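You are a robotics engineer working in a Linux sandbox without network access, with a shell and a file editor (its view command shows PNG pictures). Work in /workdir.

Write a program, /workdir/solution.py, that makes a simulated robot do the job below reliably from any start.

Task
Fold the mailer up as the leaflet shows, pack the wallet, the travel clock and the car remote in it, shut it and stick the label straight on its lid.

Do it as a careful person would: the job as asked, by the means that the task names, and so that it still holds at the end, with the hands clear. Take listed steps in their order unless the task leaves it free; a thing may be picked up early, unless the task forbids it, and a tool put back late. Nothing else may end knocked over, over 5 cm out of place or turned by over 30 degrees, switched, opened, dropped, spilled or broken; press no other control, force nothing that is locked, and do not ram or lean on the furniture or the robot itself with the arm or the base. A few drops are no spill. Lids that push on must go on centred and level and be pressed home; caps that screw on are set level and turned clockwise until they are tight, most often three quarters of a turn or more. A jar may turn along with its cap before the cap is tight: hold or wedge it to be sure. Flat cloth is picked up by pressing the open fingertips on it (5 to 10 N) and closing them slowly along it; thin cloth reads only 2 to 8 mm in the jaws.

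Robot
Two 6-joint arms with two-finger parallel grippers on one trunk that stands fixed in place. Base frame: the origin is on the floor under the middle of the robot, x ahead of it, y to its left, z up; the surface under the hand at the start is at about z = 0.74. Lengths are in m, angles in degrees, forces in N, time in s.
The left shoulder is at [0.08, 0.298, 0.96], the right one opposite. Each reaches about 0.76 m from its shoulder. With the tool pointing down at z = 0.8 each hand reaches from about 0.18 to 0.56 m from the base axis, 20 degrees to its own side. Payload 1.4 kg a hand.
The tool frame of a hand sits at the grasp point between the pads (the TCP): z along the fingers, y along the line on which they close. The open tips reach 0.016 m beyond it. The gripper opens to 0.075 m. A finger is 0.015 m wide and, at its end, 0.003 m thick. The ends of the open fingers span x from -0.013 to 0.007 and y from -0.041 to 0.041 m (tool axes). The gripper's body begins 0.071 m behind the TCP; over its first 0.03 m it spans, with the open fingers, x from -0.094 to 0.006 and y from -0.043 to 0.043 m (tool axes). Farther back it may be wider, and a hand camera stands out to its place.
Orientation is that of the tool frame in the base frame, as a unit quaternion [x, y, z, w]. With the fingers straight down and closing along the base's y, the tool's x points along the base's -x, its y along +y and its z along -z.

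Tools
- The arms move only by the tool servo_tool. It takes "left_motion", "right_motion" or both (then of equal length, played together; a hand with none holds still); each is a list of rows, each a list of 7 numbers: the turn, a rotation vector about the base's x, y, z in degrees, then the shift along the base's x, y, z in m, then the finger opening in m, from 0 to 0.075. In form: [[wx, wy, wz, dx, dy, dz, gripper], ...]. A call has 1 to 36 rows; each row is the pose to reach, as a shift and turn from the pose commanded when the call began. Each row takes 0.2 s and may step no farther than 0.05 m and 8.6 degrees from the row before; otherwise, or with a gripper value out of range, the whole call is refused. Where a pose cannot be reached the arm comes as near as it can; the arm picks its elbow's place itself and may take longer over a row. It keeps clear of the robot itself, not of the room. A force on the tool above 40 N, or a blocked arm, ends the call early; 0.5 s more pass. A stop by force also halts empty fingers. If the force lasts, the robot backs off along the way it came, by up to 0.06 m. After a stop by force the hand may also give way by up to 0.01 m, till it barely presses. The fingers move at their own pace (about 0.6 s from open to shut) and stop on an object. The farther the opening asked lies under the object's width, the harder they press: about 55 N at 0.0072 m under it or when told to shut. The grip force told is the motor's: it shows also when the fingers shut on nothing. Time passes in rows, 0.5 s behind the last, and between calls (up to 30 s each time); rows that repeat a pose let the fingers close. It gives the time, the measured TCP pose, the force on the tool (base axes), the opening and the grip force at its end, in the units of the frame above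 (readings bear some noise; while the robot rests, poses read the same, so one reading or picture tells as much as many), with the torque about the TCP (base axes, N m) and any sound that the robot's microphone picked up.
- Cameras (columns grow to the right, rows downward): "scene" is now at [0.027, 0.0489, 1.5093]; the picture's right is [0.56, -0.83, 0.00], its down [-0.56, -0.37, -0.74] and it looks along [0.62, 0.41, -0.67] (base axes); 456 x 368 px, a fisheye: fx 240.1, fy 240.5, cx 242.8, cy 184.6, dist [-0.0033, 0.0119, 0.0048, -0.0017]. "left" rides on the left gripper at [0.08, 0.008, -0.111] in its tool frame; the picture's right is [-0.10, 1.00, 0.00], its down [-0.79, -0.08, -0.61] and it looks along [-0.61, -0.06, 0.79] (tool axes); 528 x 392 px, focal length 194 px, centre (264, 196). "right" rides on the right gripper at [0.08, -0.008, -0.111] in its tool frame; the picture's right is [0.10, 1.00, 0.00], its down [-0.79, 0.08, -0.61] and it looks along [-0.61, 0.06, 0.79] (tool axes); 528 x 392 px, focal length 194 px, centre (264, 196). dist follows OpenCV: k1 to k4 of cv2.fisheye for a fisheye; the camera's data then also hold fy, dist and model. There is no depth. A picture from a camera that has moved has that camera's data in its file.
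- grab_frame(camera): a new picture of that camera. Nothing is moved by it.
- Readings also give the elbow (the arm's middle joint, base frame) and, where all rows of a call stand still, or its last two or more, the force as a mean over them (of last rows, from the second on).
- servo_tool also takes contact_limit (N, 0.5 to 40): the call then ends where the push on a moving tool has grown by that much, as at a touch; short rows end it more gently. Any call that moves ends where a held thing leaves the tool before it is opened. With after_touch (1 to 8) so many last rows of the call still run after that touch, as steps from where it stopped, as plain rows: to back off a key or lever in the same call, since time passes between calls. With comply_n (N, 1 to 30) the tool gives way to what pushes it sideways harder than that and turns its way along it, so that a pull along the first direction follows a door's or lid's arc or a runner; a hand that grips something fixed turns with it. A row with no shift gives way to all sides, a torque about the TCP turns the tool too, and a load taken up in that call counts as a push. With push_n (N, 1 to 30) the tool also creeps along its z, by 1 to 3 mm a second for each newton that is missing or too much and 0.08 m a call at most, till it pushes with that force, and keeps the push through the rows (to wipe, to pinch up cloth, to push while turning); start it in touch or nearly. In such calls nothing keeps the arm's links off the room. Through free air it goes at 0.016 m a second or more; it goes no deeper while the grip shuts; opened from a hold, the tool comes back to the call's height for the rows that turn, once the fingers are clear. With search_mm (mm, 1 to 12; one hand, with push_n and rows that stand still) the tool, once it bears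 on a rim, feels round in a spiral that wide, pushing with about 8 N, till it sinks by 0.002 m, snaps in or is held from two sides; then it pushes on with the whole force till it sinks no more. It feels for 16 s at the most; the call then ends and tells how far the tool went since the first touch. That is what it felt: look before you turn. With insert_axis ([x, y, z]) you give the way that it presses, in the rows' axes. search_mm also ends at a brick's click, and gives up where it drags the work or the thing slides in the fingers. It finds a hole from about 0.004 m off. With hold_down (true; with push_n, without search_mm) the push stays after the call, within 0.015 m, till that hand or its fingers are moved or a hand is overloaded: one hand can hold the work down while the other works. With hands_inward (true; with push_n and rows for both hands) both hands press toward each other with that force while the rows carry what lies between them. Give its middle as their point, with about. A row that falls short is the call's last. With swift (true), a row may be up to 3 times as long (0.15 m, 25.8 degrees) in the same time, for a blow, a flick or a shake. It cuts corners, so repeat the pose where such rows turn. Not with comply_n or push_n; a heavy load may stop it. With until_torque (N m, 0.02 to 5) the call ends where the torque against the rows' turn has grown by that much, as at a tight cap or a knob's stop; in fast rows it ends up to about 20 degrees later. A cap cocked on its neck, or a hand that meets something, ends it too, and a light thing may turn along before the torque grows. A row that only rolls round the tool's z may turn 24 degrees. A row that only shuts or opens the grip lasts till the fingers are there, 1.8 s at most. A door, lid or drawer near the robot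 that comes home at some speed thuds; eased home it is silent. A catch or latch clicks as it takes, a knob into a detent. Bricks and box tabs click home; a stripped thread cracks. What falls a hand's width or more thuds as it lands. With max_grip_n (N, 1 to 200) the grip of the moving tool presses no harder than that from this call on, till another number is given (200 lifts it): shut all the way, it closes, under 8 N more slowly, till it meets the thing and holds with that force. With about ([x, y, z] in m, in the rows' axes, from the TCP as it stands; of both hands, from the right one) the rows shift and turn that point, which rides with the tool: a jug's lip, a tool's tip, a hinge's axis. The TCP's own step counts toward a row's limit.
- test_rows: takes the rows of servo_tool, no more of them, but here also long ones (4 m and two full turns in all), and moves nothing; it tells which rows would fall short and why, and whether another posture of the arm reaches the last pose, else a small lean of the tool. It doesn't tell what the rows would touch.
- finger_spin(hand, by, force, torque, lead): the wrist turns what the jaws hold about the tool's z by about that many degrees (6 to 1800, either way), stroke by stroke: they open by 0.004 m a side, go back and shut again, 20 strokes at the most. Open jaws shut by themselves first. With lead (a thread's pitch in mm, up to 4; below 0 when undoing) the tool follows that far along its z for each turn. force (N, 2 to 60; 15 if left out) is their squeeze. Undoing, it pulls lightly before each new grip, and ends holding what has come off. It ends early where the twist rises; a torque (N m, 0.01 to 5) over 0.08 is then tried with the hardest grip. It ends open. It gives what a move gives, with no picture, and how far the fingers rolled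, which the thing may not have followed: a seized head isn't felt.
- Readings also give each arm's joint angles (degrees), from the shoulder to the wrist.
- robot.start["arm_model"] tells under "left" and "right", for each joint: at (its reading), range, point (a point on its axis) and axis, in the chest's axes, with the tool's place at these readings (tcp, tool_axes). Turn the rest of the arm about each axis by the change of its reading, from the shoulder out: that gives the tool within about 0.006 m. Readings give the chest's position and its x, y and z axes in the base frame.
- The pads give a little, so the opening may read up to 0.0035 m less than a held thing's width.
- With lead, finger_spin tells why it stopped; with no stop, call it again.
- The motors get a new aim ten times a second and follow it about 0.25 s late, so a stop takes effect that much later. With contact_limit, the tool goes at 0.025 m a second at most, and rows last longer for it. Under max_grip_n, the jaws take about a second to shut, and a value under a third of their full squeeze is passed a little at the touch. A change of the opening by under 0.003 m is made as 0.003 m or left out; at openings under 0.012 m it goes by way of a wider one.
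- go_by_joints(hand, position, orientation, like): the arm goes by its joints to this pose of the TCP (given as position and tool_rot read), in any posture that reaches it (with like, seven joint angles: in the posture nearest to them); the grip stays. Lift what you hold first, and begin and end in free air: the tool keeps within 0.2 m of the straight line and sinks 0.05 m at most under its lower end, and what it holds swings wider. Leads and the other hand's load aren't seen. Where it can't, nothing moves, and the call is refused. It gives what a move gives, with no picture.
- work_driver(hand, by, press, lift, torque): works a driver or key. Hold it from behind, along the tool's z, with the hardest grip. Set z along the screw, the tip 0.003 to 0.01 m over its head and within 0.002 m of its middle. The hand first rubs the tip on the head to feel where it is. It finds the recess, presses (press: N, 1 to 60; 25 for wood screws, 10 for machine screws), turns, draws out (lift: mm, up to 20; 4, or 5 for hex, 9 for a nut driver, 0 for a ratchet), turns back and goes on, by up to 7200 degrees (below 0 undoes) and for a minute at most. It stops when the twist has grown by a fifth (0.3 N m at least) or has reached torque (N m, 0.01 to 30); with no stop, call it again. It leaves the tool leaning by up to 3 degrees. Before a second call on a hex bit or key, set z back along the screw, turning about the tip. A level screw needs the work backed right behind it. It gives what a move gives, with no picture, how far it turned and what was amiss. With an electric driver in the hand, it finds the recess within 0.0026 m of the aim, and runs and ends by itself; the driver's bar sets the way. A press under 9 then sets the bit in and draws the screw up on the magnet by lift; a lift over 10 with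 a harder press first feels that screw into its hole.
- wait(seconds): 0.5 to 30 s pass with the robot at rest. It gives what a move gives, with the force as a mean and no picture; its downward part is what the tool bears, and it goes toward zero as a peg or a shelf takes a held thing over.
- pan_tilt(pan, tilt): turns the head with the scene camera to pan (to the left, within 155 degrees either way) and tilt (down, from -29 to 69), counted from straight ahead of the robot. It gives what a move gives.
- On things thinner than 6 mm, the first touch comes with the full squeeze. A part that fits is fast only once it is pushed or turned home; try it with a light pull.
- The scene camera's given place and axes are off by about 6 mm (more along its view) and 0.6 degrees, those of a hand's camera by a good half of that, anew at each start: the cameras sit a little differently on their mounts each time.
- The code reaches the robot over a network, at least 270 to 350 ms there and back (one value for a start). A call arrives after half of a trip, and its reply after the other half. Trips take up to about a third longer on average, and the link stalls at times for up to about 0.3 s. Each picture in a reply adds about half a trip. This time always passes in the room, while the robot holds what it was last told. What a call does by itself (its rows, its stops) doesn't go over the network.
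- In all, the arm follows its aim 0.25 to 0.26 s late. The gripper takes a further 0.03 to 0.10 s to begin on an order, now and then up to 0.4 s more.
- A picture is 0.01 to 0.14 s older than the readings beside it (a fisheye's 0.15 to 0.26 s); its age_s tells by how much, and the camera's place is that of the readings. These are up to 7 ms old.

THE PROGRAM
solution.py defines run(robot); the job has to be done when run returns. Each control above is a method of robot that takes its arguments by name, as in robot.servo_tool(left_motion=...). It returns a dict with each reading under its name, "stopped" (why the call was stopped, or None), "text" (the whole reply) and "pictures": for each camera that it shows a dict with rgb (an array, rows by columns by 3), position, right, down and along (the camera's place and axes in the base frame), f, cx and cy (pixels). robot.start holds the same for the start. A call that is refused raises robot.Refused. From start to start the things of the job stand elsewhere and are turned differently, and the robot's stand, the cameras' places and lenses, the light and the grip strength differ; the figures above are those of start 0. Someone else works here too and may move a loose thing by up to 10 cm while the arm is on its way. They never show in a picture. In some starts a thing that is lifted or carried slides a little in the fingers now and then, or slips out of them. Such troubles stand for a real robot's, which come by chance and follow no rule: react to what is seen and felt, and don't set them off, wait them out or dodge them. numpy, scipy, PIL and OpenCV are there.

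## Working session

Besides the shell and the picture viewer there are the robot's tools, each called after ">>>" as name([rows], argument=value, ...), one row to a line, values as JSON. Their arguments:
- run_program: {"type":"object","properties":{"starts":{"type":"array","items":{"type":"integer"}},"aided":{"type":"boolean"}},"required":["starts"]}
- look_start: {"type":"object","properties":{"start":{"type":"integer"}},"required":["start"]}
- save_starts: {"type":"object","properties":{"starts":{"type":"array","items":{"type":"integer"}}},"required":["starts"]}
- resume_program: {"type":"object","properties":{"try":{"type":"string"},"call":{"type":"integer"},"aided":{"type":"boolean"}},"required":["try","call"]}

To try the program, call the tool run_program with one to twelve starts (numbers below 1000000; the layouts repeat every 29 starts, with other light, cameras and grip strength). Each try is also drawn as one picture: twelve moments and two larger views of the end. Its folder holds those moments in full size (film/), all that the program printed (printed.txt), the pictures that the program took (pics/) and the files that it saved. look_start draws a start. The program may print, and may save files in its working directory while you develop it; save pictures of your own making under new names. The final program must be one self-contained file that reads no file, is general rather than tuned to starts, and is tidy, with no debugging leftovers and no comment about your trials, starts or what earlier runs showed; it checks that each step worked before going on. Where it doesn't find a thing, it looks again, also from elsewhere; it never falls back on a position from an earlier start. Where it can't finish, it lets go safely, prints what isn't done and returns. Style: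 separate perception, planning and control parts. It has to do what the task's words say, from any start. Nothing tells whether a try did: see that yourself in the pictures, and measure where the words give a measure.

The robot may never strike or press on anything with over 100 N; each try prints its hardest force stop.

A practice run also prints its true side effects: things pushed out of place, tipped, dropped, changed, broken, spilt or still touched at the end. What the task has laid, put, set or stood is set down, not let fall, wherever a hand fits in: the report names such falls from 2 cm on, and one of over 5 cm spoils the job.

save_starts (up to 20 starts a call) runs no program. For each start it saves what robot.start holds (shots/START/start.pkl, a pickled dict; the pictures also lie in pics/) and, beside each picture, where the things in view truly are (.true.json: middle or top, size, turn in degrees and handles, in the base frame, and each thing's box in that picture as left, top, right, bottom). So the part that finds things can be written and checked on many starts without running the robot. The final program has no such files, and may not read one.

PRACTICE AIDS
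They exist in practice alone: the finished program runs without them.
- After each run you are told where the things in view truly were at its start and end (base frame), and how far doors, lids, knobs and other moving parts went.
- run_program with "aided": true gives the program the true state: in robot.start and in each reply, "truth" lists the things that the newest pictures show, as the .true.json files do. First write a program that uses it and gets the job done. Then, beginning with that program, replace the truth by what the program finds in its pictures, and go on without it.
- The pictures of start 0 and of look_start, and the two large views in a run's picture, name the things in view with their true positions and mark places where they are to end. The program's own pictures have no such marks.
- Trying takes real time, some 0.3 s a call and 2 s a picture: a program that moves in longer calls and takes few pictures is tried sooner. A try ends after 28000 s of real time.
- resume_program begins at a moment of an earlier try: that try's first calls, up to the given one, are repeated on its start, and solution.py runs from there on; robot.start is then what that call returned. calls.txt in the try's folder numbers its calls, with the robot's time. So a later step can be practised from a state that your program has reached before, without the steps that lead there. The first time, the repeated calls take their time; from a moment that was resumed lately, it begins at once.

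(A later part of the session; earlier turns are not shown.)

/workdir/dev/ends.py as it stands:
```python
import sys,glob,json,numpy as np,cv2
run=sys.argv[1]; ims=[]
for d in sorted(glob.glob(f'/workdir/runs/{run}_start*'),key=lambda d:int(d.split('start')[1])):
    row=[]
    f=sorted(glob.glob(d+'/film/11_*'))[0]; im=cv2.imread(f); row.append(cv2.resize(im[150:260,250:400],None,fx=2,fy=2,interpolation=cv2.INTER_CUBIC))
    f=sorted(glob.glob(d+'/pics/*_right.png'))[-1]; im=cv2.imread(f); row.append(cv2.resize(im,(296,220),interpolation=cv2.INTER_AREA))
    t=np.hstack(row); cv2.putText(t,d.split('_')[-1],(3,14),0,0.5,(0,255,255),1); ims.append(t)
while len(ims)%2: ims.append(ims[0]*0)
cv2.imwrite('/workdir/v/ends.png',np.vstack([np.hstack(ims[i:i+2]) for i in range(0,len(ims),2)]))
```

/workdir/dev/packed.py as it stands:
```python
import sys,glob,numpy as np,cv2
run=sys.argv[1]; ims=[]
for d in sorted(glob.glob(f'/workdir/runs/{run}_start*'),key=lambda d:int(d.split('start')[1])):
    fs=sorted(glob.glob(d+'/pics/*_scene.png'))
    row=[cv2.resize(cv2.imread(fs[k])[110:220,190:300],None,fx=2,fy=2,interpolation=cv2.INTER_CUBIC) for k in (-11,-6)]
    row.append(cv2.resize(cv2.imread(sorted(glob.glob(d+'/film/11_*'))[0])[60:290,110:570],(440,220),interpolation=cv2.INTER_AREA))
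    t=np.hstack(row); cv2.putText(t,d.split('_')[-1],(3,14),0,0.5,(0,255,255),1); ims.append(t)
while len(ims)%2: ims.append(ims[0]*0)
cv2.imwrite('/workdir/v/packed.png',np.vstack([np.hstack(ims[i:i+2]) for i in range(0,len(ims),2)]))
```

View /workdir/v/packed.png

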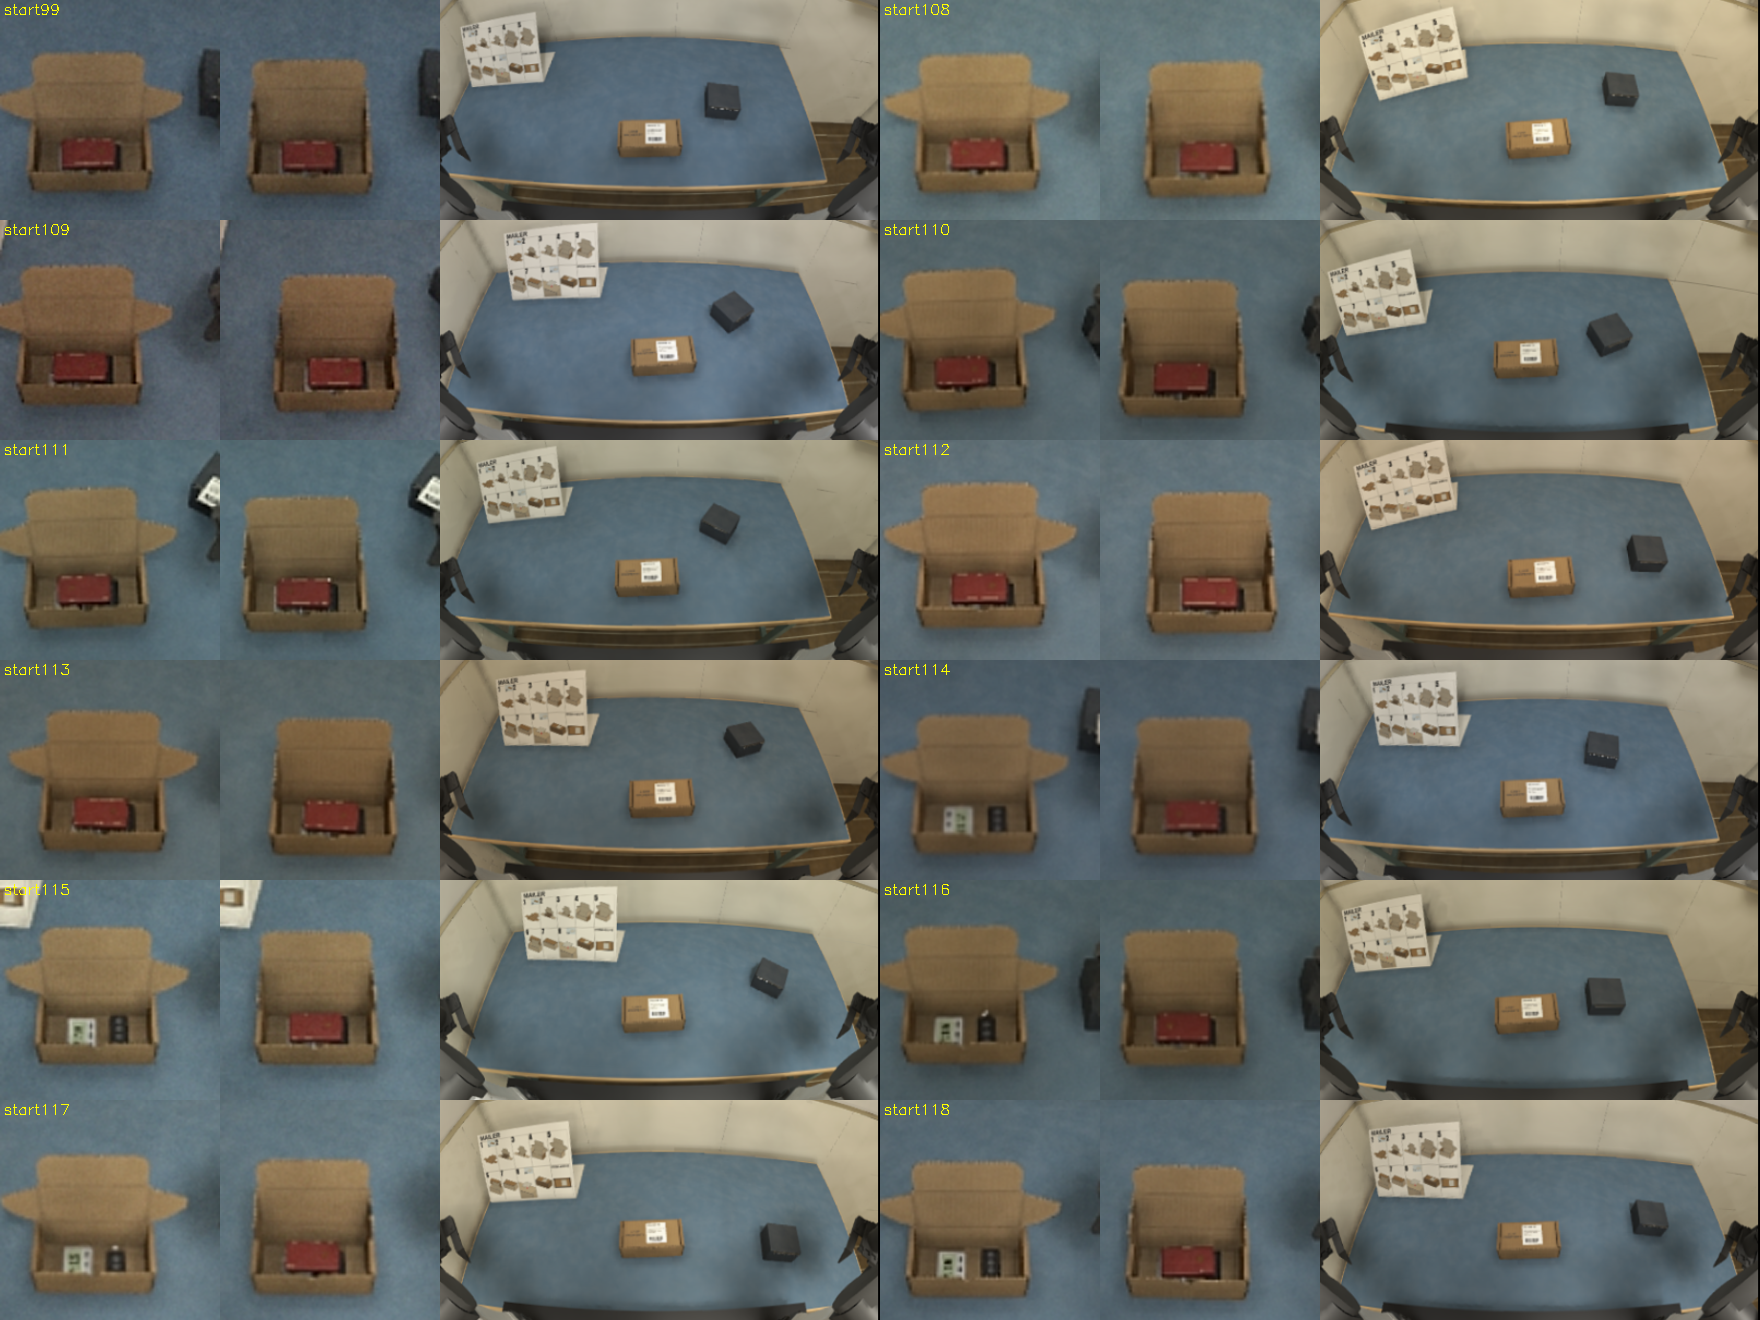

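>>> run_program(starts=[119,120,121,122,123,124,125,126,127], aided=false)

```text
start 119: the program ran to its end; ended at 1483 s after 511 calls; force stops 0; side effects: none; picture: runs/131_start119/film.png
truly, at the start (base frame, m): mailer middle [0.445, -0.031, 0.741], turned -96.0 degrees; wallet middle [0.261, 0.142, 0.748], turned 173.0 degrees; mailer inside top [0.449, -0.032, 0.743], turned -96.0 degrees; travel clock middle [0.271, 0.347, 0.748], turned 132.0 degrees; car remote middle [0.36, -0.309, 0.748], turned -38.0 degrees; label middle [0.325, -0.467, 0.815], turned -105.0 degrees; mailer left front ear middle [0.375, 0.093, 0.741], turned to -0.0 degrees (shut 90.0, open 0.0); mailer front wall middle [0.362, -0.022, 0.741], turned to 0.0 degrees (shut 90.0, open 0.0); mailer left outer wall middle [0.459, 0.102, 0.741], turned to -0.0 degrees (shut 90.0, open 0.0); mailer right front ear middle [0.351, -0.138, 0.741], turned to -0.0 degrees (shut 90.0, open 0.0); mailer right inner wall middle [0.423, -0.241, 0.741], turned to -0.0 degrees (shut 90.0, open 0.0); mailer left wall top middle [0.464, 0.141, 0.741], turned to -0.0 degrees (shut 90.0, open 0.0); mailer right wall top middle [0.427, -0.203, 0.741], turned to -0.0 degrees (shut 90.0, open 0.0); mailer right outer wall middle [0.431, -0.164, 0.741], turned to -0.0 degrees (shut 90.0, open 0.0); mailer left inner wall middle [0.468, 0.178, 0.741], turned to -0.0 degrees (shut 90.0, open 0.0); mailer left back ear middle [0.54, 0.076, 0.741], turned to 0.0 degrees (shut 90.0, open 0.0)
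truly, at the end (base frame, m): label middle [0.42, 0.0, 0.812], turned -87.0 degrees; label feeder middle [0.371, -0.479, 0.777], turned -105.0 degrees
truly, parts that move: mailer left front ear turns from 90 (shut) to 0 (open) degrees: -0 at the start, -15.4 to 141 on the way, 89.4 at the end; mailer front wall turns from 90 (shut) to 0 (open) degrees: 0 at the start, 0 to 143.8 on the way, 89.3 at the end; mailer left outer wall turns from 90 (shut) to 0 (open) degrees: -0 at the start, -1.4 to 90.4 on the way, 89.6 at the end; mailer right front ear turns from 90 (shut) to 0 (open) degrees: -0 at the start, -15.4 to 155.2 on the way, 89.4 at the end; mailer right inner wall turns from 90 (shut) to 0 (open) degrees: -0 at the start, -0 to 127.5 on the way, 89.5 at the end; mailer left wall top turns from 90 (shut) to 0 (open) degrees: -0 at the start, -0 to 90.6 on the way, 90.3 at the end; mailer right wall top turns from 90 (shut) to 0 (open) degrees: -0 at the start, -0.5 to 90.3 on the way, 90 at the end; mailer right outer wall turns from 90 (shut) to 0 (open) degrees: -0 at the start, -0.9 to 90.3 on the way, 89.6 at the end
The mailer is packed and shut. Its label lies within 2 degrees of straight.

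start 120: the program ran to its end; ended at 1420 s after 486 calls; force stops 0; side effects: none; picture: runs/131_start120/film.png
truly, at the start (base frame, m): mailer middle [0.425, 0.053, 0.741], turned -88.0 degrees; wallet middle [0.523, 0.448, 0.748], turned -65.0 degrees; mailer inside top [0.429, 0.053, 0.743], turned -88.0 degrees; travel clock middle [0.354, 0.417, 0.748], turned 59.0 degrees; car remote middle [0.625, -0.164, 0.748], turned -148.0 degrees; label middle [0.574, -0.28, 0.815], turned -111.0 degrees; mailer left front ear middle [0.339, 0.167, 0.741], turned to -0.0 degrees (shut 90.0, open 0.0); mailer left wall top middle [0.421, 0.226, 0.741], turned to -0.0 degrees (shut 90.0, open 0.0); mailer left inner wall middle [0.42, 0.264, 0.741], turned to -0.0 degrees (shut 90.0, open 0.0); mailer left outer wall middle [0.422, 0.187, 0.741], turned to -0.0 degrees (shut 90.0, open 0.0); mailer front wall middle [0.341, 0.051, 0.741], turned to 0.0 degrees (shut 90.0, open 0.0); mailer left back ear middle [0.505, 0.172, 0.741], turned to 0.0 degrees (shut 90.0, open 0.0); mailer back wall middle [0.51, 0.055, 0.741], turned to -0.0 degrees (shut 90.0, open 0.0); mailer left lid wing middle [0.589, 0.17, 0.741], turned to 0.0 degrees (shut 90.0, open 0.0); mailer right front ear middle [0.346, -0.065, 0.741], turned to -0.0 degrees (shut 90.0, open 0.0); mailer right inner wall middle [0.431, -0.157, 0.741], turned to -0.0 degrees (shut 90.0, open 0.0)
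truly, at the end (base frame, m): label middle [0.407, -0.01, 0.812], turned -90.0 degrees
truly, parts that move: mailer left front ear turns from 90 (shut) to 0 (open) degrees: -0 at the start, -11.8 to 158.3 on the way, 89.4 at the end; mailer left wall top turns from 90 (shut) to 0 (open) degrees: -0 at the start, -0 to 90.5 on the way, 90.2 at the end; mailer left inner wall turns from 90 (shut) to 0 (open) degrees: -0 at the start, -0 to 133.6 on the way, 89.2 at the end; mailer left outer wall turns from 90 (shut) to 0 (open) degrees: -0 at the start, -0.3 to 90.4 on the way, 89.6 at the end; mailer front wall turns from 90 (shut) to 0 (open) degrees: 0 at the start, 0 to 142.1 on the way, 89.3 at the end; mailer left back ear turns from 90 (shut) to 0 (open) degrees: 0 at the start, -1.4 to 147.4 on the way, 89.4 at the end; mailer back wall turns from 90 (shut) to 0 (open) degrees: -0 at the start, -0 to 91.2 on the way, 91.1 at the end; mailer left lid wing turns from 90 (shut) to 0 (open) degrees: 0 at the start, -1.8 to 156.2 on the way, 89.2 at the end
The mailer is packed and shut. Its label lies within 2 degrees of straight.

start 121: the program ran to its end; ended at 1496 s after 503 calls; force stops 0; side effects: none; picture: runs/131_start121/film.png
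truly, at the start (base frame, m): mailer middle [0.322, 0.004, 0.741], turned -100.0 degrees; wallet middle [0.362, 0.359, 0.748], turned 103.0 degrees; mailer inside top [0.326, 0.003, 0.743], turned -100.0 degrees; travel clock middle [0.497, 0.348, 0.748], turned -82.0 degrees; car remote middle [0.568, -0.24, 0.748], turned 64.0 degrees; label middle [0.393, -0.44, 0.815], turned -80.0 degrees; mailer right outer wall middle [0.298, -0.128, 0.741], turned to -0.0 degrees (shut 90.0, open 0.0); mailer right wall top middle [0.291, -0.166, 0.741], turned to -0.0 degrees (shut 90.0, open 0.0); mailer right inner wall middle [0.284, -0.203, 0.741], turned to -0.0 degrees (shut 90.0, open 0.0); mailer right back ear middle [0.383, -0.125, 0.741], turned to 0.0 degrees (shut 90.0, open 0.0); mailer right front ear middle [0.22, -0.096, 0.741], turned to -0.0 degrees (shut 90.0, open 0.0); mailer left front ear middle [0.261, 0.134, 0.741], turned to -0.0 degrees (shut 90.0, open 0.0); mailer left outer wall middle [0.346, 0.136, 0.741], turned to -0.0 degrees (shut 90.0, open 0.0); mailer left wall top middle [0.353, 0.174, 0.741], turned to -0.0 degrees (shut 90.0, open 0.0); mailer left inner wall middle [0.36, 0.212, 0.741], turned to -0.0 degrees (shut 90.0, open 0.0); mailer right lid wing middle [0.466, -0.137, 0.741], turned to 0.0 degrees (shut 90.0, open 0.0)
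truly, at the end (base frame, m): label middle [0.419, -0.03, 0.812], turned -88.0 degrees; label feeder middle [0.44, -0.432, 0.777], turned -80.0 degrees
truly, parts that move: mailer right outer wall turns from 90 (shut) to 0 (open) degrees: -0 at the start, -0.1 to 90.3 on the way, 89.6 at the end; mailer right wall top turns from 90 (shut) to 0 (open) degrees: -0 at the start, -0.6 to 90.4 on the way, 89.8 at the end; mailer right inner wall turns from 90 (shut) to 0 (open) degrees: -0 at the start, -0 to 123.7 on the way, 89.6 at the end; mailer right back ear turns from 90 (shut) to 0 (open) degrees: 0 at the start, -6.2 to 155.5 on the way, 89.4 at the end; mailer right front ear turns from 90 (shut) to 0 (open) degrees: -0 at the start, -13.7 to 153.7 on the way, 89.4 at the end; mailer left front ear turns from 90 (shut) to 0 (open) degrees: -0 at the start, -13.7 to 138.7 on the way, 89.4 at the end; mailer left outer wall turns from 90 (shut) to 0 (open) degrees: -0 at the start, -0.4 to 90.4 on the way, 89.6 at the end; mailer left wall top turns from 90 (shut) to 0 (open) degrees: -0 at the start, -0 to 90.2 on the way, 89.8 at the end
The mailer is packed and shut. Its label lies within 1 degrees of straight.

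start 122: the program ran to its end; ended at 1611 s after 554 calls; force stops 0; side effects: none; picture: runs/131_start122/film.png
truly, at the start (base frame, m): mailer middle [0.422, 0.165, 0.741], turned 79.0 degrees; wallet middle [0.366, 0.442, 0.748], turned -65.0 degrees; mailer inside top [0.418, 0.166, 0.743], turned 79.0 degrees; travel clock middle [0.527, 0.546, 0.748], turned 0.0 degrees; car remote middle [0.346, -0.231, 0.748], turned -124.0 degrees; label middle [0.58, -0.202, 0.815], turned -108.0 degrees; mailer right lid wing middle [0.281, 0.308, 0.741], turned to 0.0 degrees (shut 90.0, open 0.0); mailer lid middle [0.258, 0.198, 0.741], turned to -0.0 degrees (shut 90.0, open 0.0); mailer right back ear middle [0.364, 0.296, 0.741], turned to 0.0 degrees (shut 90.0, open 0.0); mailer tuck flap middle [0.18, 0.214, 0.741], turned to -0.0 degrees (shut 90.0, open 0.0); mailer back wall middle [0.339, 0.182, 0.741], turned to -0.0 degrees (shut 90.0, open 0.0); mailer right outer wall middle [0.448, 0.296, 0.741], turned to -0.0 degrees (shut 90.0, open 0.0); mailer right wall top middle [0.456, 0.334, 0.741], turned to -0.0 degrees (shut 90.0, open 0.0); mailer left lid wing middle [0.237, 0.087, 0.741], turned to 0.0 degrees (shut 90.0, open 0.0); mailer right inner wall middle [0.463, 0.372, 0.741], turned to -0.0 degrees (shut 90.0, open 0.0); mailer left back ear middle [0.318, 0.067, 0.741], turned to 0.0 degrees (shut 90.0, open 0.0)
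truly, at the end (base frame, m): label middle [0.422, -0.003, 0.812], turned -87.0 degrees
truly, parts that move: mailer right lid wing turns from 90 (shut) to 0 (open) degrees: 0 at the start, 0 to 156.4 on the way, 89.2 at the end; mailer lid turns from 90 (shut) to 0 (open) degrees: -0 at the start, -1.5 to 91.5 on the way, 91.4 at the end; mailer right back ear turns from 90 (shut) to 0 (open) degrees: 0 at the start, -6 to 157.9 on the way, 89.4 at the end; mailer tuck flap turns from 90 (shut) to 0 (open) degrees: -0 at the start, -0.9 to 147 on the way, 88.2 at the end; mailer back wall turns from 90 (shut) to 0 (open) degrees: -0 at the start, -0 to 91.2 on the way, 91.1 at the end; mailer right outer wall turns from 90 (shut) to 0 (open) degrees: -0 at the start, -1.6 to 90.3 on the way, 89.6 at the end; mailer right wall top turns from 90 (shut) to 0 (open) degrees: -0 at the start, -0.5 to 90.5 on the way, 90 at the end; mailer left lid wing turns from 90 (shut) to 0 (open) degrees: 0 at the start, -0.8 to 156.4 on the way, 89.2 at the end
The mailer is packed and shut. Its label lies within 1 degrees of straight.

start 123: the program ran to its end; ended at 1554 s after 534 calls; force stops 0; side effects: none; picture: runs/131_start123/film.png
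truly, at the start (base frame, m): mailer middle [0.26, 0.121, 0.741], turned -111.0 degrees; wallet middle [0.243, 0.495, 0.748], turned 13.0 degrees; mailer inside top [0.264, 0.119, 0.743], turned -111.0 degrees; travel clock middle [0.438, 0.455, 0.748], turned -3.0 degrees; car remote middle [0.379, -0.253, 0.748], turned 9.0 degrees; label middle [0.514, -0.169, 0.815], turned -53.0 degrees; mailer right back ear middle [0.295, -0.018, 0.741], turned to 0.0 degrees (shut 90.0, open 0.0); mailer left inner wall middle [0.336, 0.317, 0.741], turned to -0.0 degrees (shut 90.0, open 0.0); mailer right outer wall middle [0.211, -0.004, 0.741], turned to -0.0 degrees (shut 90.0, open 0.0); mailer left wall top middle [0.323, 0.282, 0.741], turned to -0.0 degrees (shut 90.0, open 0.0); mailer right wall top middle [0.197, -0.04, 0.741], turned to -0.0 degrees (shut 90.0, open 0.0); mailer right lid wing middle [0.374, -0.045, 0.741], turned to 0.0 degrees (shut 90.0, open 0.0); mailer left outer wall middle [0.309, 0.246, 0.741], turned to -0.0 degrees (shut 90.0, open 0.0); mailer right inner wall middle [0.183, -0.076, 0.741], turned to -0.0 degrees (shut 90.0, open 0.0); mailer left front ear middle [0.225, 0.259, 0.741], turned to -0.0 degrees (shut 90.0, open 0.0); mailer back wall middle [0.339, 0.09, 0.741], turned to -0.0 degrees (shut 90.0, open 0.0)
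truly, at the end (base frame, m): label middle [0.43, 0.011, 0.812], turned -87.0 degrees
truly, parts that move: mailer right back ear turns from 90 (shut) to 0 (open) degrees: 0 at the start, -5.3 to 158.3 on the way, 89.4 at the end; mailer left inner wall turns from 90 (shut) to 0 (open) degrees: -0 at the start, -0 to 130.6 on the way, 89.9 at the end; mailer right outer wall turns from 90 (shut) to 0 (open) degrees: -0 at the start, -0.5 to 90.3 on the way, 89.6 at the end; mailer left wall top turns from 90 (shut) to 0 (open) degrees: -0 at the start, -0 to 89.9 on the way, 89.5 at the end; mailer right wall top turns from 90 (shut) to 0 (open) degrees: -0 at the start, -0.5 to 90.4 on the way, 89.9 at the end; mailer right lid wing turns from 90 (shut) to 0 (open) degrees: 0 at the start, 0 to 156.5 on the way, 89.2 at the end; mailer left outer wall turns from 90 (shut) to 0 (open) degrees: -0 at the start, -0.9 to 90.3 on the way, 89.6 at the end; mailer right inner wall turns from 90 (shut) to 0 (open) degrees: -0 at the start, -0 to 127.6 on the way, 89.5 at the end
The mailer is packed and shut. Its label lies within 3 degrees of straight.

start 124: the program ran to its end; ended at 1604 s after 540 calls; force stops 0; side effects: none; picture: runs/131_start124/film.png
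truly, at the start (base frame, m): mailer middle [0.549, 0.127, 0.741], turned 106.0 degrees; wallet middle [0.487, 0.422, 0.748], turned 128.0 degrees; mailer inside top [0.545, 0.126, 0.743], turned 106.0 degrees; travel clock middle [0.615, 0.419, 0.748], turned -116.0 degrees; car remote middle [0.494, -0.431, 0.748], turned -71.0 degrees; label middle [0.647, -0.343, 0.815], turned -76.0 degrees; mailer right lid wing middle [0.357, 0.188, 0.741], turned to 0.0 degrees (shut 90.0, open 0.0); mailer tuck flap middle [0.312, 0.057, 0.741], turned to -0.0 degrees (shut 90.0, open 0.0); mailer lid middle [0.388, 0.079, 0.741], turned to -0.0 degrees (shut 90.0, open 0.0); mailer right back ear middle [0.436, 0.215, 0.741], turned to 0.0 degrees (shut 90.0, open 0.0); mailer back wall middle [0.467, 0.103, 0.741], turned to -0.0 degrees (shut 90.0, open 0.0); mailer left lid wing middle [0.421, -0.029, 0.741], turned to 0.0 degrees (shut 90.0, open 0.0); mailer right outer wall middle [0.511, 0.255, 0.741], turned to -0.0 degrees (shut 90.0, open 0.0); mailer right wall top middle [0.5, 0.293, 0.741], turned to -0.0 degrees (shut 90.0, open 0.0); mailer left back ear middle [0.502, -0.008, 0.741], turned to 0.0 degrees (shut 90.0, open 0.0); mailer right inner wall middle [0.489, 0.329, 0.741], turned to -0.0 degrees (shut 90.0, open 0.0)
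truly, at the end (base frame, m): label middle [0.422, 0.004, 0.812], turned -87.0 degrees
truly, parts that move: mailer right lid wing turns from 90 (shut) to 0 (open) degrees: 0 at the start, 0 to 156.9 on the way, 89.2 at the end; mailer tuck flap turns from 90 (shut) to 0 (open) degrees: -0 at the start, -1.3 to 143.8 on the way, 88.3 at the end; mailer lid turns from 90 (shut) to 0 (open) degrees: -0 at the start, -1.4 to 91.5 on the way, 91.4 at the end; mailer right back ear turns from 90 (shut) to 0 (open) degrees: 0 at the start, -5.2 to 155.1 on the way, 89.4 at the end; mailer back wall turns from 90 (shut) to 0 (open) degrees: -0 at the start, -0 to 91 on the way, 91 at the end; mailer left lid wing turns from 90 (shut) to 0 (open) degrees: 0 at the start, -1.4 to 156.5 on the way, 89.2 at the end; mailer right outer wall turns from 90 (shut) to 0 (open) degrees: -0 at the start, -0.8 to 90.3 on the way, 89.6 at the end; mailer right wall top turns from 90 (shut) to 0 (open) degrees: -0 at the start, -0 to 89.7 on the way, 89.3 at the end
The mailer is packed and shut. Its label lies within 1 degrees of straight.

start 125: the program ran to its end; ended at 1568 s after 525 calls; force stops 1, the hardest at 40 N; side effects: none; picture: runs/131_start125/film.png
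truly, at the start (base frame, m): mailer middle [0.452, 0.131, 0.741], turned -113.0 degrees; wallet middle [0.486, 0.51, 0.748], turned -95.0 degrees; mailer inside top [0.456, 0.13, 0.743], turned -113.0 degrees; travel clock middle [0.603, 0.475, 0.748], turned -84.0 degrees; car remote middle [0.482, -0.154, 0.748], turned 127.0 degrees; label middle [0.698, -0.304, 0.815], turned -85.0 degrees; mailer front wall middle [0.375, 0.164, 0.741], turned to 0.0 degrees (shut 90.0, open 0.0); mailer right inner wall middle [0.37, -0.063, 0.741], turned to -0.0 degrees (shut 90.0, open 0.0); mailer left front ear middle [0.421, 0.271, 0.741], turned to -0.0 degrees (shut 90.0, open 0.0); mailer right front ear middle [0.33, 0.056, 0.741], turned to -0.0 degrees (shut 90.0, open 0.0); mailer right wall top middle [0.385, -0.028, 0.741], turned to -0.0 degrees (shut 90.0, open 0.0); mailer right outer wall middle [0.4, 0.008, 0.741], turned to -0.0 degrees (shut 90.0, open 0.0); mailer left outer wall middle [0.504, 0.255, 0.741], turned to -0.0 degrees (shut 90.0, open 0.0); mailer left wall top middle [0.519, 0.291, 0.741], turned to -0.0 degrees (shut 90.0, open 0.0); mailer right back ear middle [0.483, -0.008, 0.741], turned to 0.0 degrees (shut 90.0, open 0.0); mailer left inner wall middle [0.534, 0.325, 0.741], turned to -0.0 degrees (shut 90.0, open 0.0)
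truly, at the end (base frame, m): label middle [0.407, -0.029, 0.812], turned -90.0 degrees
truly, parts that move: mailer front wall turns from 90 (shut) to 0 (open) degrees: 0 at the start, 0 to 143 on the way, 89.3 at the end; mailer right inner wall turns from 90 (shut) to 0 (open) degrees: -0 at the start, -0 to 126.5 on the way, 89.5 at the end; mailer left front ear turns from 90 (shut) to 0 (open) degrees: -0 at the start, -13.6 to 157.5 on the way, 89.4 at the end; mailer right front ear turns from 90 (shut) to 0 (open) degrees: -0 at the start, -13.6 to 154.8 on the way, 89.4 at the end; mailer right wall top turns from 90 (shut) to 0 (open) degrees: -0 at the start, -0.8 to 90.5 on the way, 90 at the end; mailer right outer wall turns from 90 (shut) to 0 (open) degrees: -0 at the start, -4.5 to 90.3 on the way, 89.6 at the end; mailer left outer wall turns from 90 (shut) to 0 (open) degrees: -0 at the start, -5 to 90.4 on the way, 89.6 at the end; mailer left wall top turns from 90 (shut) to 0 (open) degrees: -0 at the start, -0 to 89.8 on the way, 89.5 at the end
Interrupted: stopped in row 28 (left hand): the force on the tool passed its limit at 40 N (the readings are from after the stop); the commanded pose is now the measured one.
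The mailer is packed and shut. Its label lies within 1 degrees of straight.

start 126: the program ran to its end; ended at 1570 s after 540 calls; force stops 0; side effects: none; picture: runs/131_start126/film.png
truly, at the start (base frame, m): mailer middle [0.252, 0.032, 0.741], turned -95.0 degrees; wallet middle [0.545, 0.191, 0.748], turned -36.0 degrees; mailer inside top [0.256, 0.031, 0.743], turned -95.0 degrees; travel clock middle [0.417, 0.305, 0.748], turned 70.0 degrees; car remote middle [0.628, -0.186, 0.748], turned 124.0 degrees; label middle [0.423, -0.48, 0.815], turned -55.0 degrees; label feeder middle [0.462, -0.452, 0.777], turned -55.0 degrees; mailer left outer wall middle [0.263, 0.165, 0.741], turned to -0.0 degrees (shut 90.0, open 0.0); mailer back wall middle [0.336, 0.025, 0.741], turned to -0.0 degrees (shut 90.0, open 0.0); mailer left back ear middle [0.344, 0.141, 0.741], turned to 0.0 degrees (shut 90.0, open 0.0); mailer front wall middle [0.168, 0.038, 0.741], turned to -0.0 degrees (shut 90.0, open 0.0); mailer left front ear middle [0.179, 0.154, 0.741], turned to -0.0 degrees (shut 90.0, open 0.0); mailer left wall top middle [0.266, 0.204, 0.741], turned to -0.0 degrees (shut 90.0, open 0.0); mailer left inner wall middle [0.269, 0.242, 0.741], turned to -0.0 degrees (shut 90.0, open 0.0); mailer left lid wing middle [0.427, 0.131, 0.741], turned to 0.0 degrees (shut 90.0, open 0.0); mailer lid middle [0.419, 0.018, 0.741], turned to -0.0 degrees (shut 90.0, open 0.0)
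truly, at the end (base frame, m): label middle [0.421, -0.06, 0.812], turned -85.0 degrees; label feeder middle [0.462, -0.452, 0.777], turned -55.0 degrees
truly, parts that move: mailer left outer wall turns from 90 (shut) to 0 (open) degrees: -0 at the start, -0.2 to 90.4 on the way, 89.6 at the end; mailer back wall turns from 90 (shut) to 0 (open) degrees: -0 at the start, -0 to 91.1 on the way, 91.1 at the end; mailer left back ear turns from 90 (shut) to 0 (open) degrees: 0 at the start, -1.3 to 152.2 on the way, 89.4 at the end; mailer front wall turns from 90 (shut) to 0 (open) degrees: -0 at the start, -0 to 142.9 on the way, 89.3 at the end; mailer left front ear turns from 90 (shut) to 0 (open) degrees: -0 at the start, -13.4 to 152 on the way, 89.4 at the end; mailer left wall top turns from 90 (shut) to 0 (open) degrees: -0 at the start, -0 to 89.7 on the way, 89.5 at the end; mailer left inner wall turns from 90 (shut) to 0 (open) degrees: -0 at the start, -0 to 128.3 on the way, 89.9 at the end; mailer left lid wing turns from 90 (shut) to 0 (open) degrees: 0 at the start, -5 to 155.7 on the way, 89.2 at the end
The mailer is packed and shut. Its label lies within 1 degrees of straight.

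start 127: the program ran to its end; ended at 1465 s after 509 calls; force stops 0; side effects: none; picture: runs/131_start127/film.png
truly, at the start (base frame, m): mailer middle [0.388, 0.004, 0.741], turned -81.0 degrees; wallet middle [0.401, 0.49, 0.748], turned 153.0 degrees; mailer inside top [0.392, 0.005, 0.743], turned -81.0 degrees; travel clock middle [0.325, 0.33, 0.748], turned 50.0 degrees; car remote middle [0.535, -0.195, 0.748], turned 34.0 degrees; label middle [0.376, -0.354, 0.815], turned -106.0 degrees; mailer left wall top middle [0.361, 0.175, 0.741], turned to -0.0 degrees (shut 90.0, open 0.0); mailer right front ear middle [0.324, -0.124, 0.741], turned to -0.0 degrees (shut 90.0, open 0.0); mailer left outer wall middle [0.367, 0.137, 0.741], turned to -0.0 degrees (shut 90.0, open 0.0); mailer left inner wall middle [0.355, 0.213, 0.741], turned to -0.0 degrees (shut 90.0, open 0.0); mailer left front ear middle [0.288, 0.106, 0.741], turned to -0.0 degrees (shut 90.0, open 0.0); mailer right outer wall middle [0.409, -0.128, 0.741], turned to -0.0 degrees (shut 90.0, open 0.0); mailer left back ear middle [0.452, 0.132, 0.741], turned to 0.0 degrees (shut 90.0, open 0.0); mailer right wall top middle [0.415, -0.166, 0.741], turned to -0.0 degrees (shut 90.0, open 0.0); mailer front wall middle [0.305, -0.009, 0.741], turned to 0.0 degrees (shut 90.0, open 0.0); mailer right inner wall middle [0.421, -0.204, 0.741], turned to -0.0 degrees (shut 90.0, open 0.0)
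truly, at the end (base frame, m): label middle [0.419, -0.023, 0.812], turned -85.0 degrees; label feeder middle [0.422, -0.367, 0.777], turned -106.0 degrees
truly, parts that move: mailer left wall top turns from 90 (shut) to 0 (open) degrees: -0 at the start, -0 to 90.1 on the way, 89.8 at the end; mailer right front ear turns from 90 (shut) to 0 (open) degrees: -0 at the start, -14.4 to 153.7 on the way, 89.4 at the end; mailer left outer wall turns from 90 (shut) to 0 (open) degrees: -0 at the start, -1.1 to 90.5 on the way, 89.6 at the end; mailer left inner wall turns from 90 (shut) to 0 (open) degrees: -0 at the start, -0 to 130.4 on the way, 89.6 at the end; mailer left front ear turns from 90 (shut) to 0 (open) degrees: -0 at the start, -14.4 to 161.7 on the way, 89.4 at the end; mailer right outer wall turns from 90 (shut) to 0 (open) degrees: -0 at the start, -0.4 to 90.3 on the way, 89.6 at the end; mailer left back ear turns from 90 (shut) to 0 (open) degrees: 0 at the start, -1.3 to 149.6 on the way, 89.4 at the end; mailer right wall top turns from 90 (shut) to 0 (open) degrees: -0 at the start, -0.5 to 90.2 on the way, 89.8 at the end
The mailer is packed and shut. Its label lies within 1 degrees of straight.
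```

```bash
cd /workdir; ls runs | grep '^131'; python dev/packed.py 131; python dev/ends.py 131; cat src/[0-9]*.py | diff - solution.py && echo same; wc -l solution.py
```

```text
131_start119
131_start120
131_start121
131_start122
131_start123
131_start124
131_start125
131_start126
131_start127
same
2440 solution.py
```

View /workdir/v/packed.png

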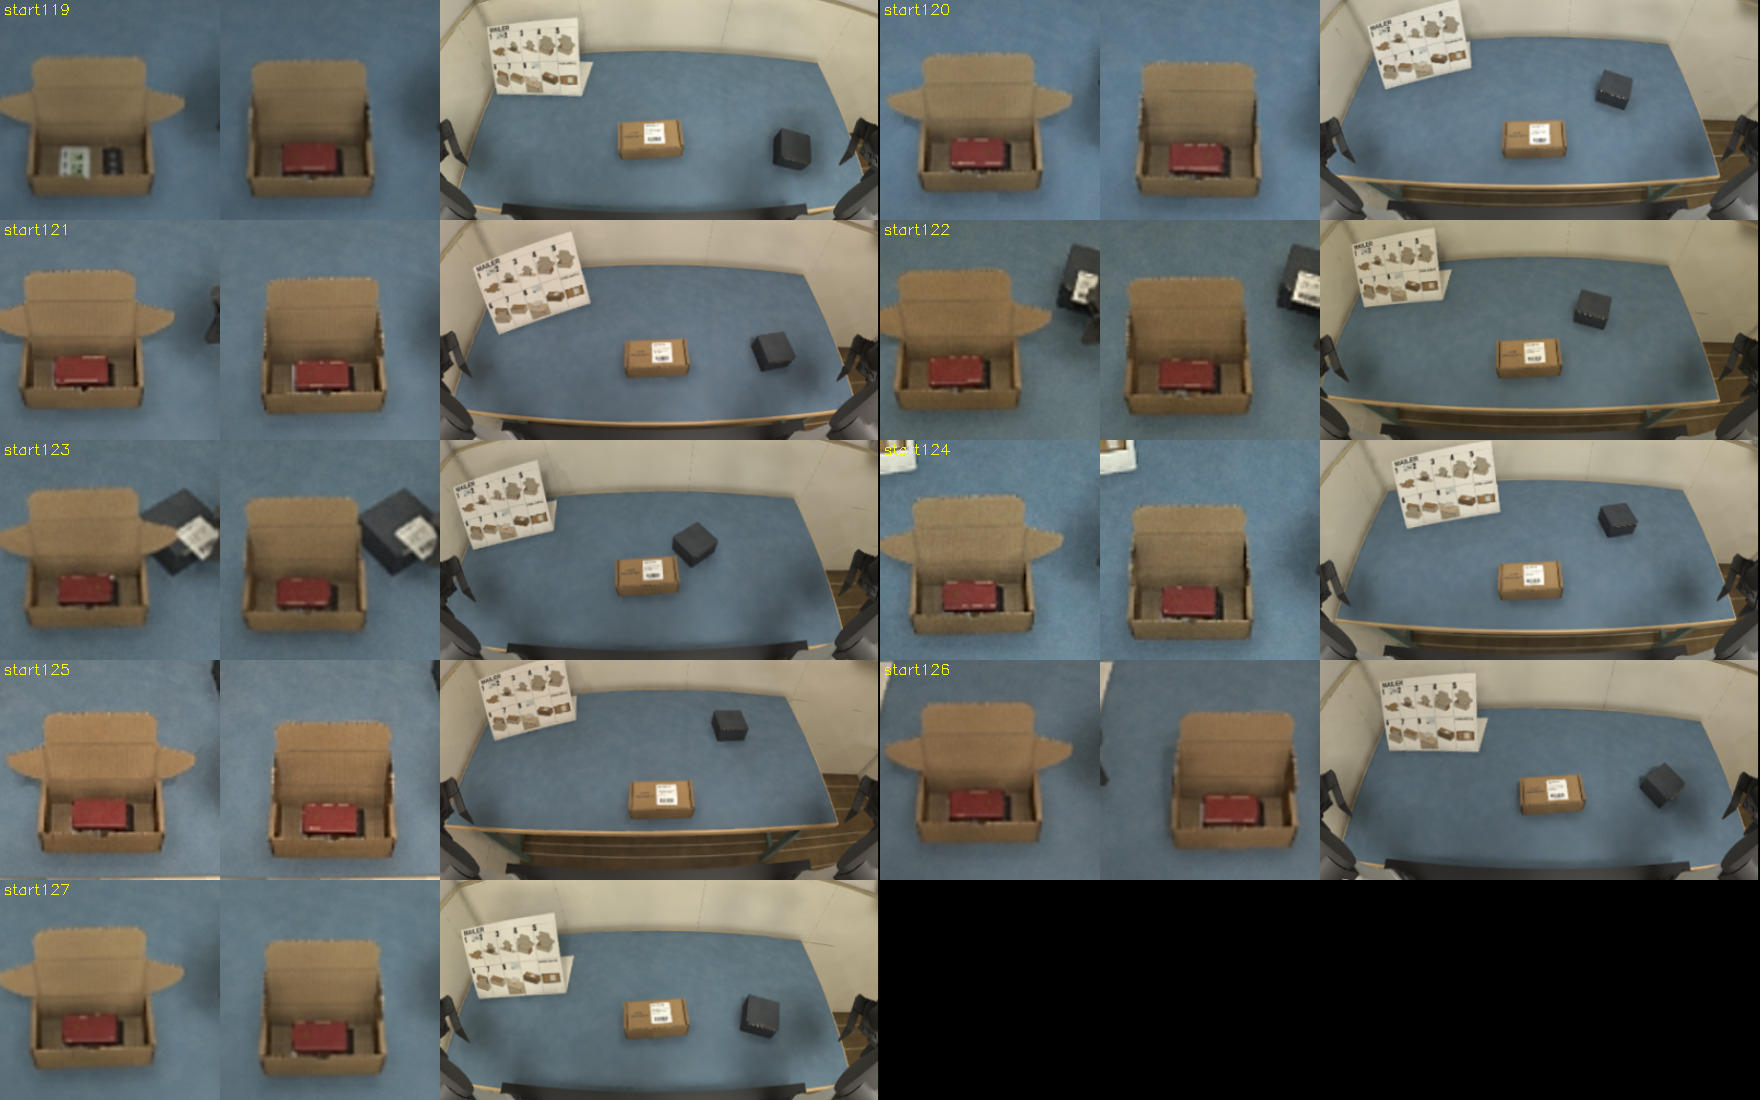

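View /workdir/v/ends.png

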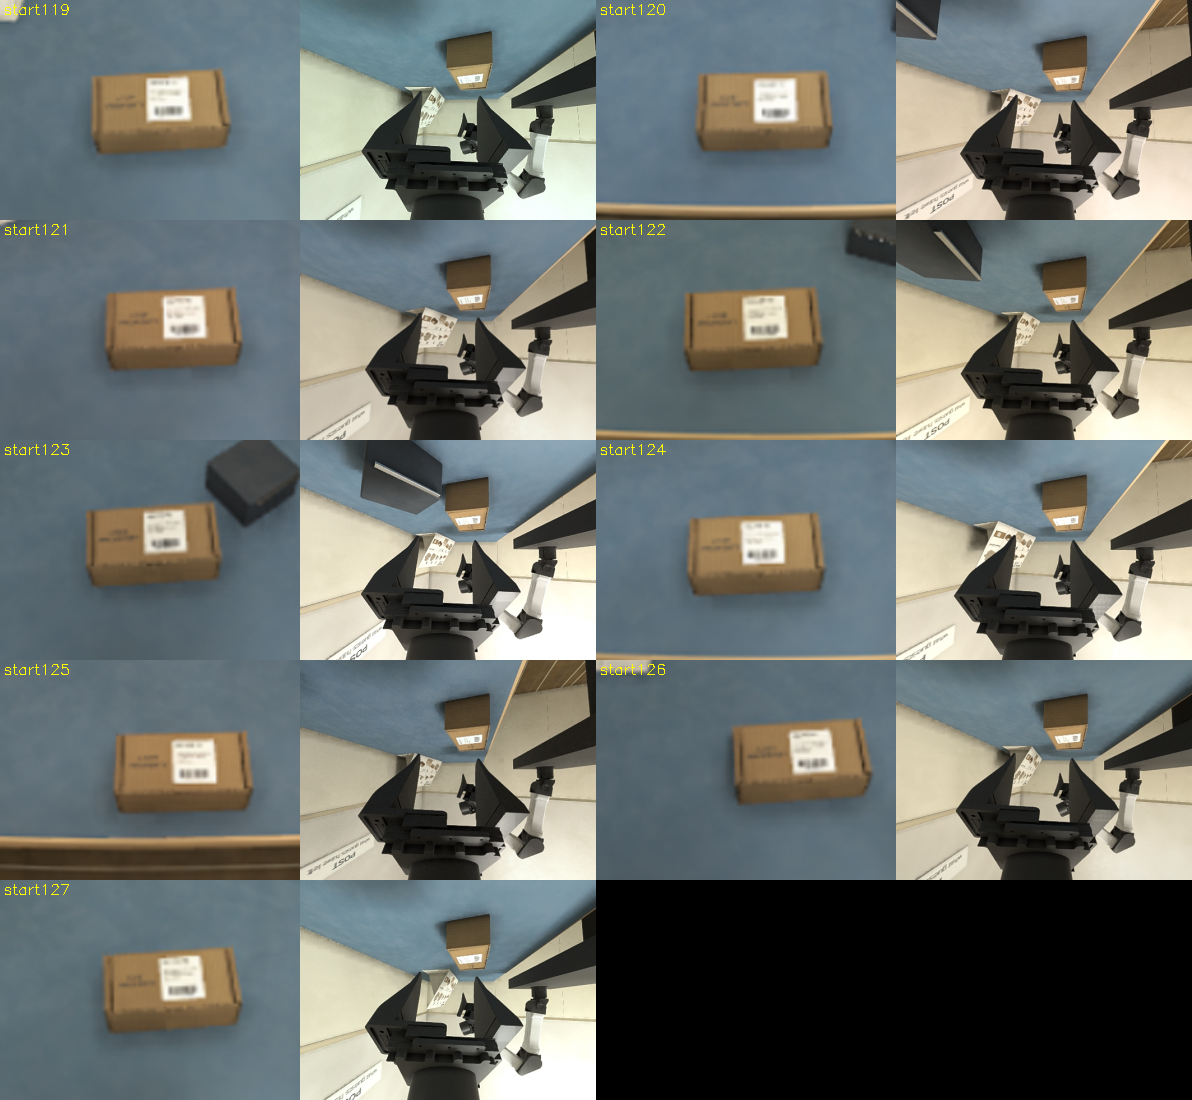

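```bash
cd /workdir; cat runs/131_start125/printed.txt; grep -n -i -E 'stop|force' runs/131_start125/calls.txt | head; head -5 runs/131_start125/calls.txt; ls runs/131_start125
```

```text
Interrupted: stopped in row 28 (left hand): the force on the tool passed its limit at 40 N (the readings are from after the stop); the commanded pose is now the measured one.
The mailer is packed and shut. Its label lies within 1 degrees of straight.
1 0.9 s go_by_joints
2 1.9 s go_by_joints
3 6.8 s servo_tool
4 10.2 s servo_tool
5 11.9 s pan_tilt
calls.txt
film
film.png
pics
printed.txt
solution.py
```

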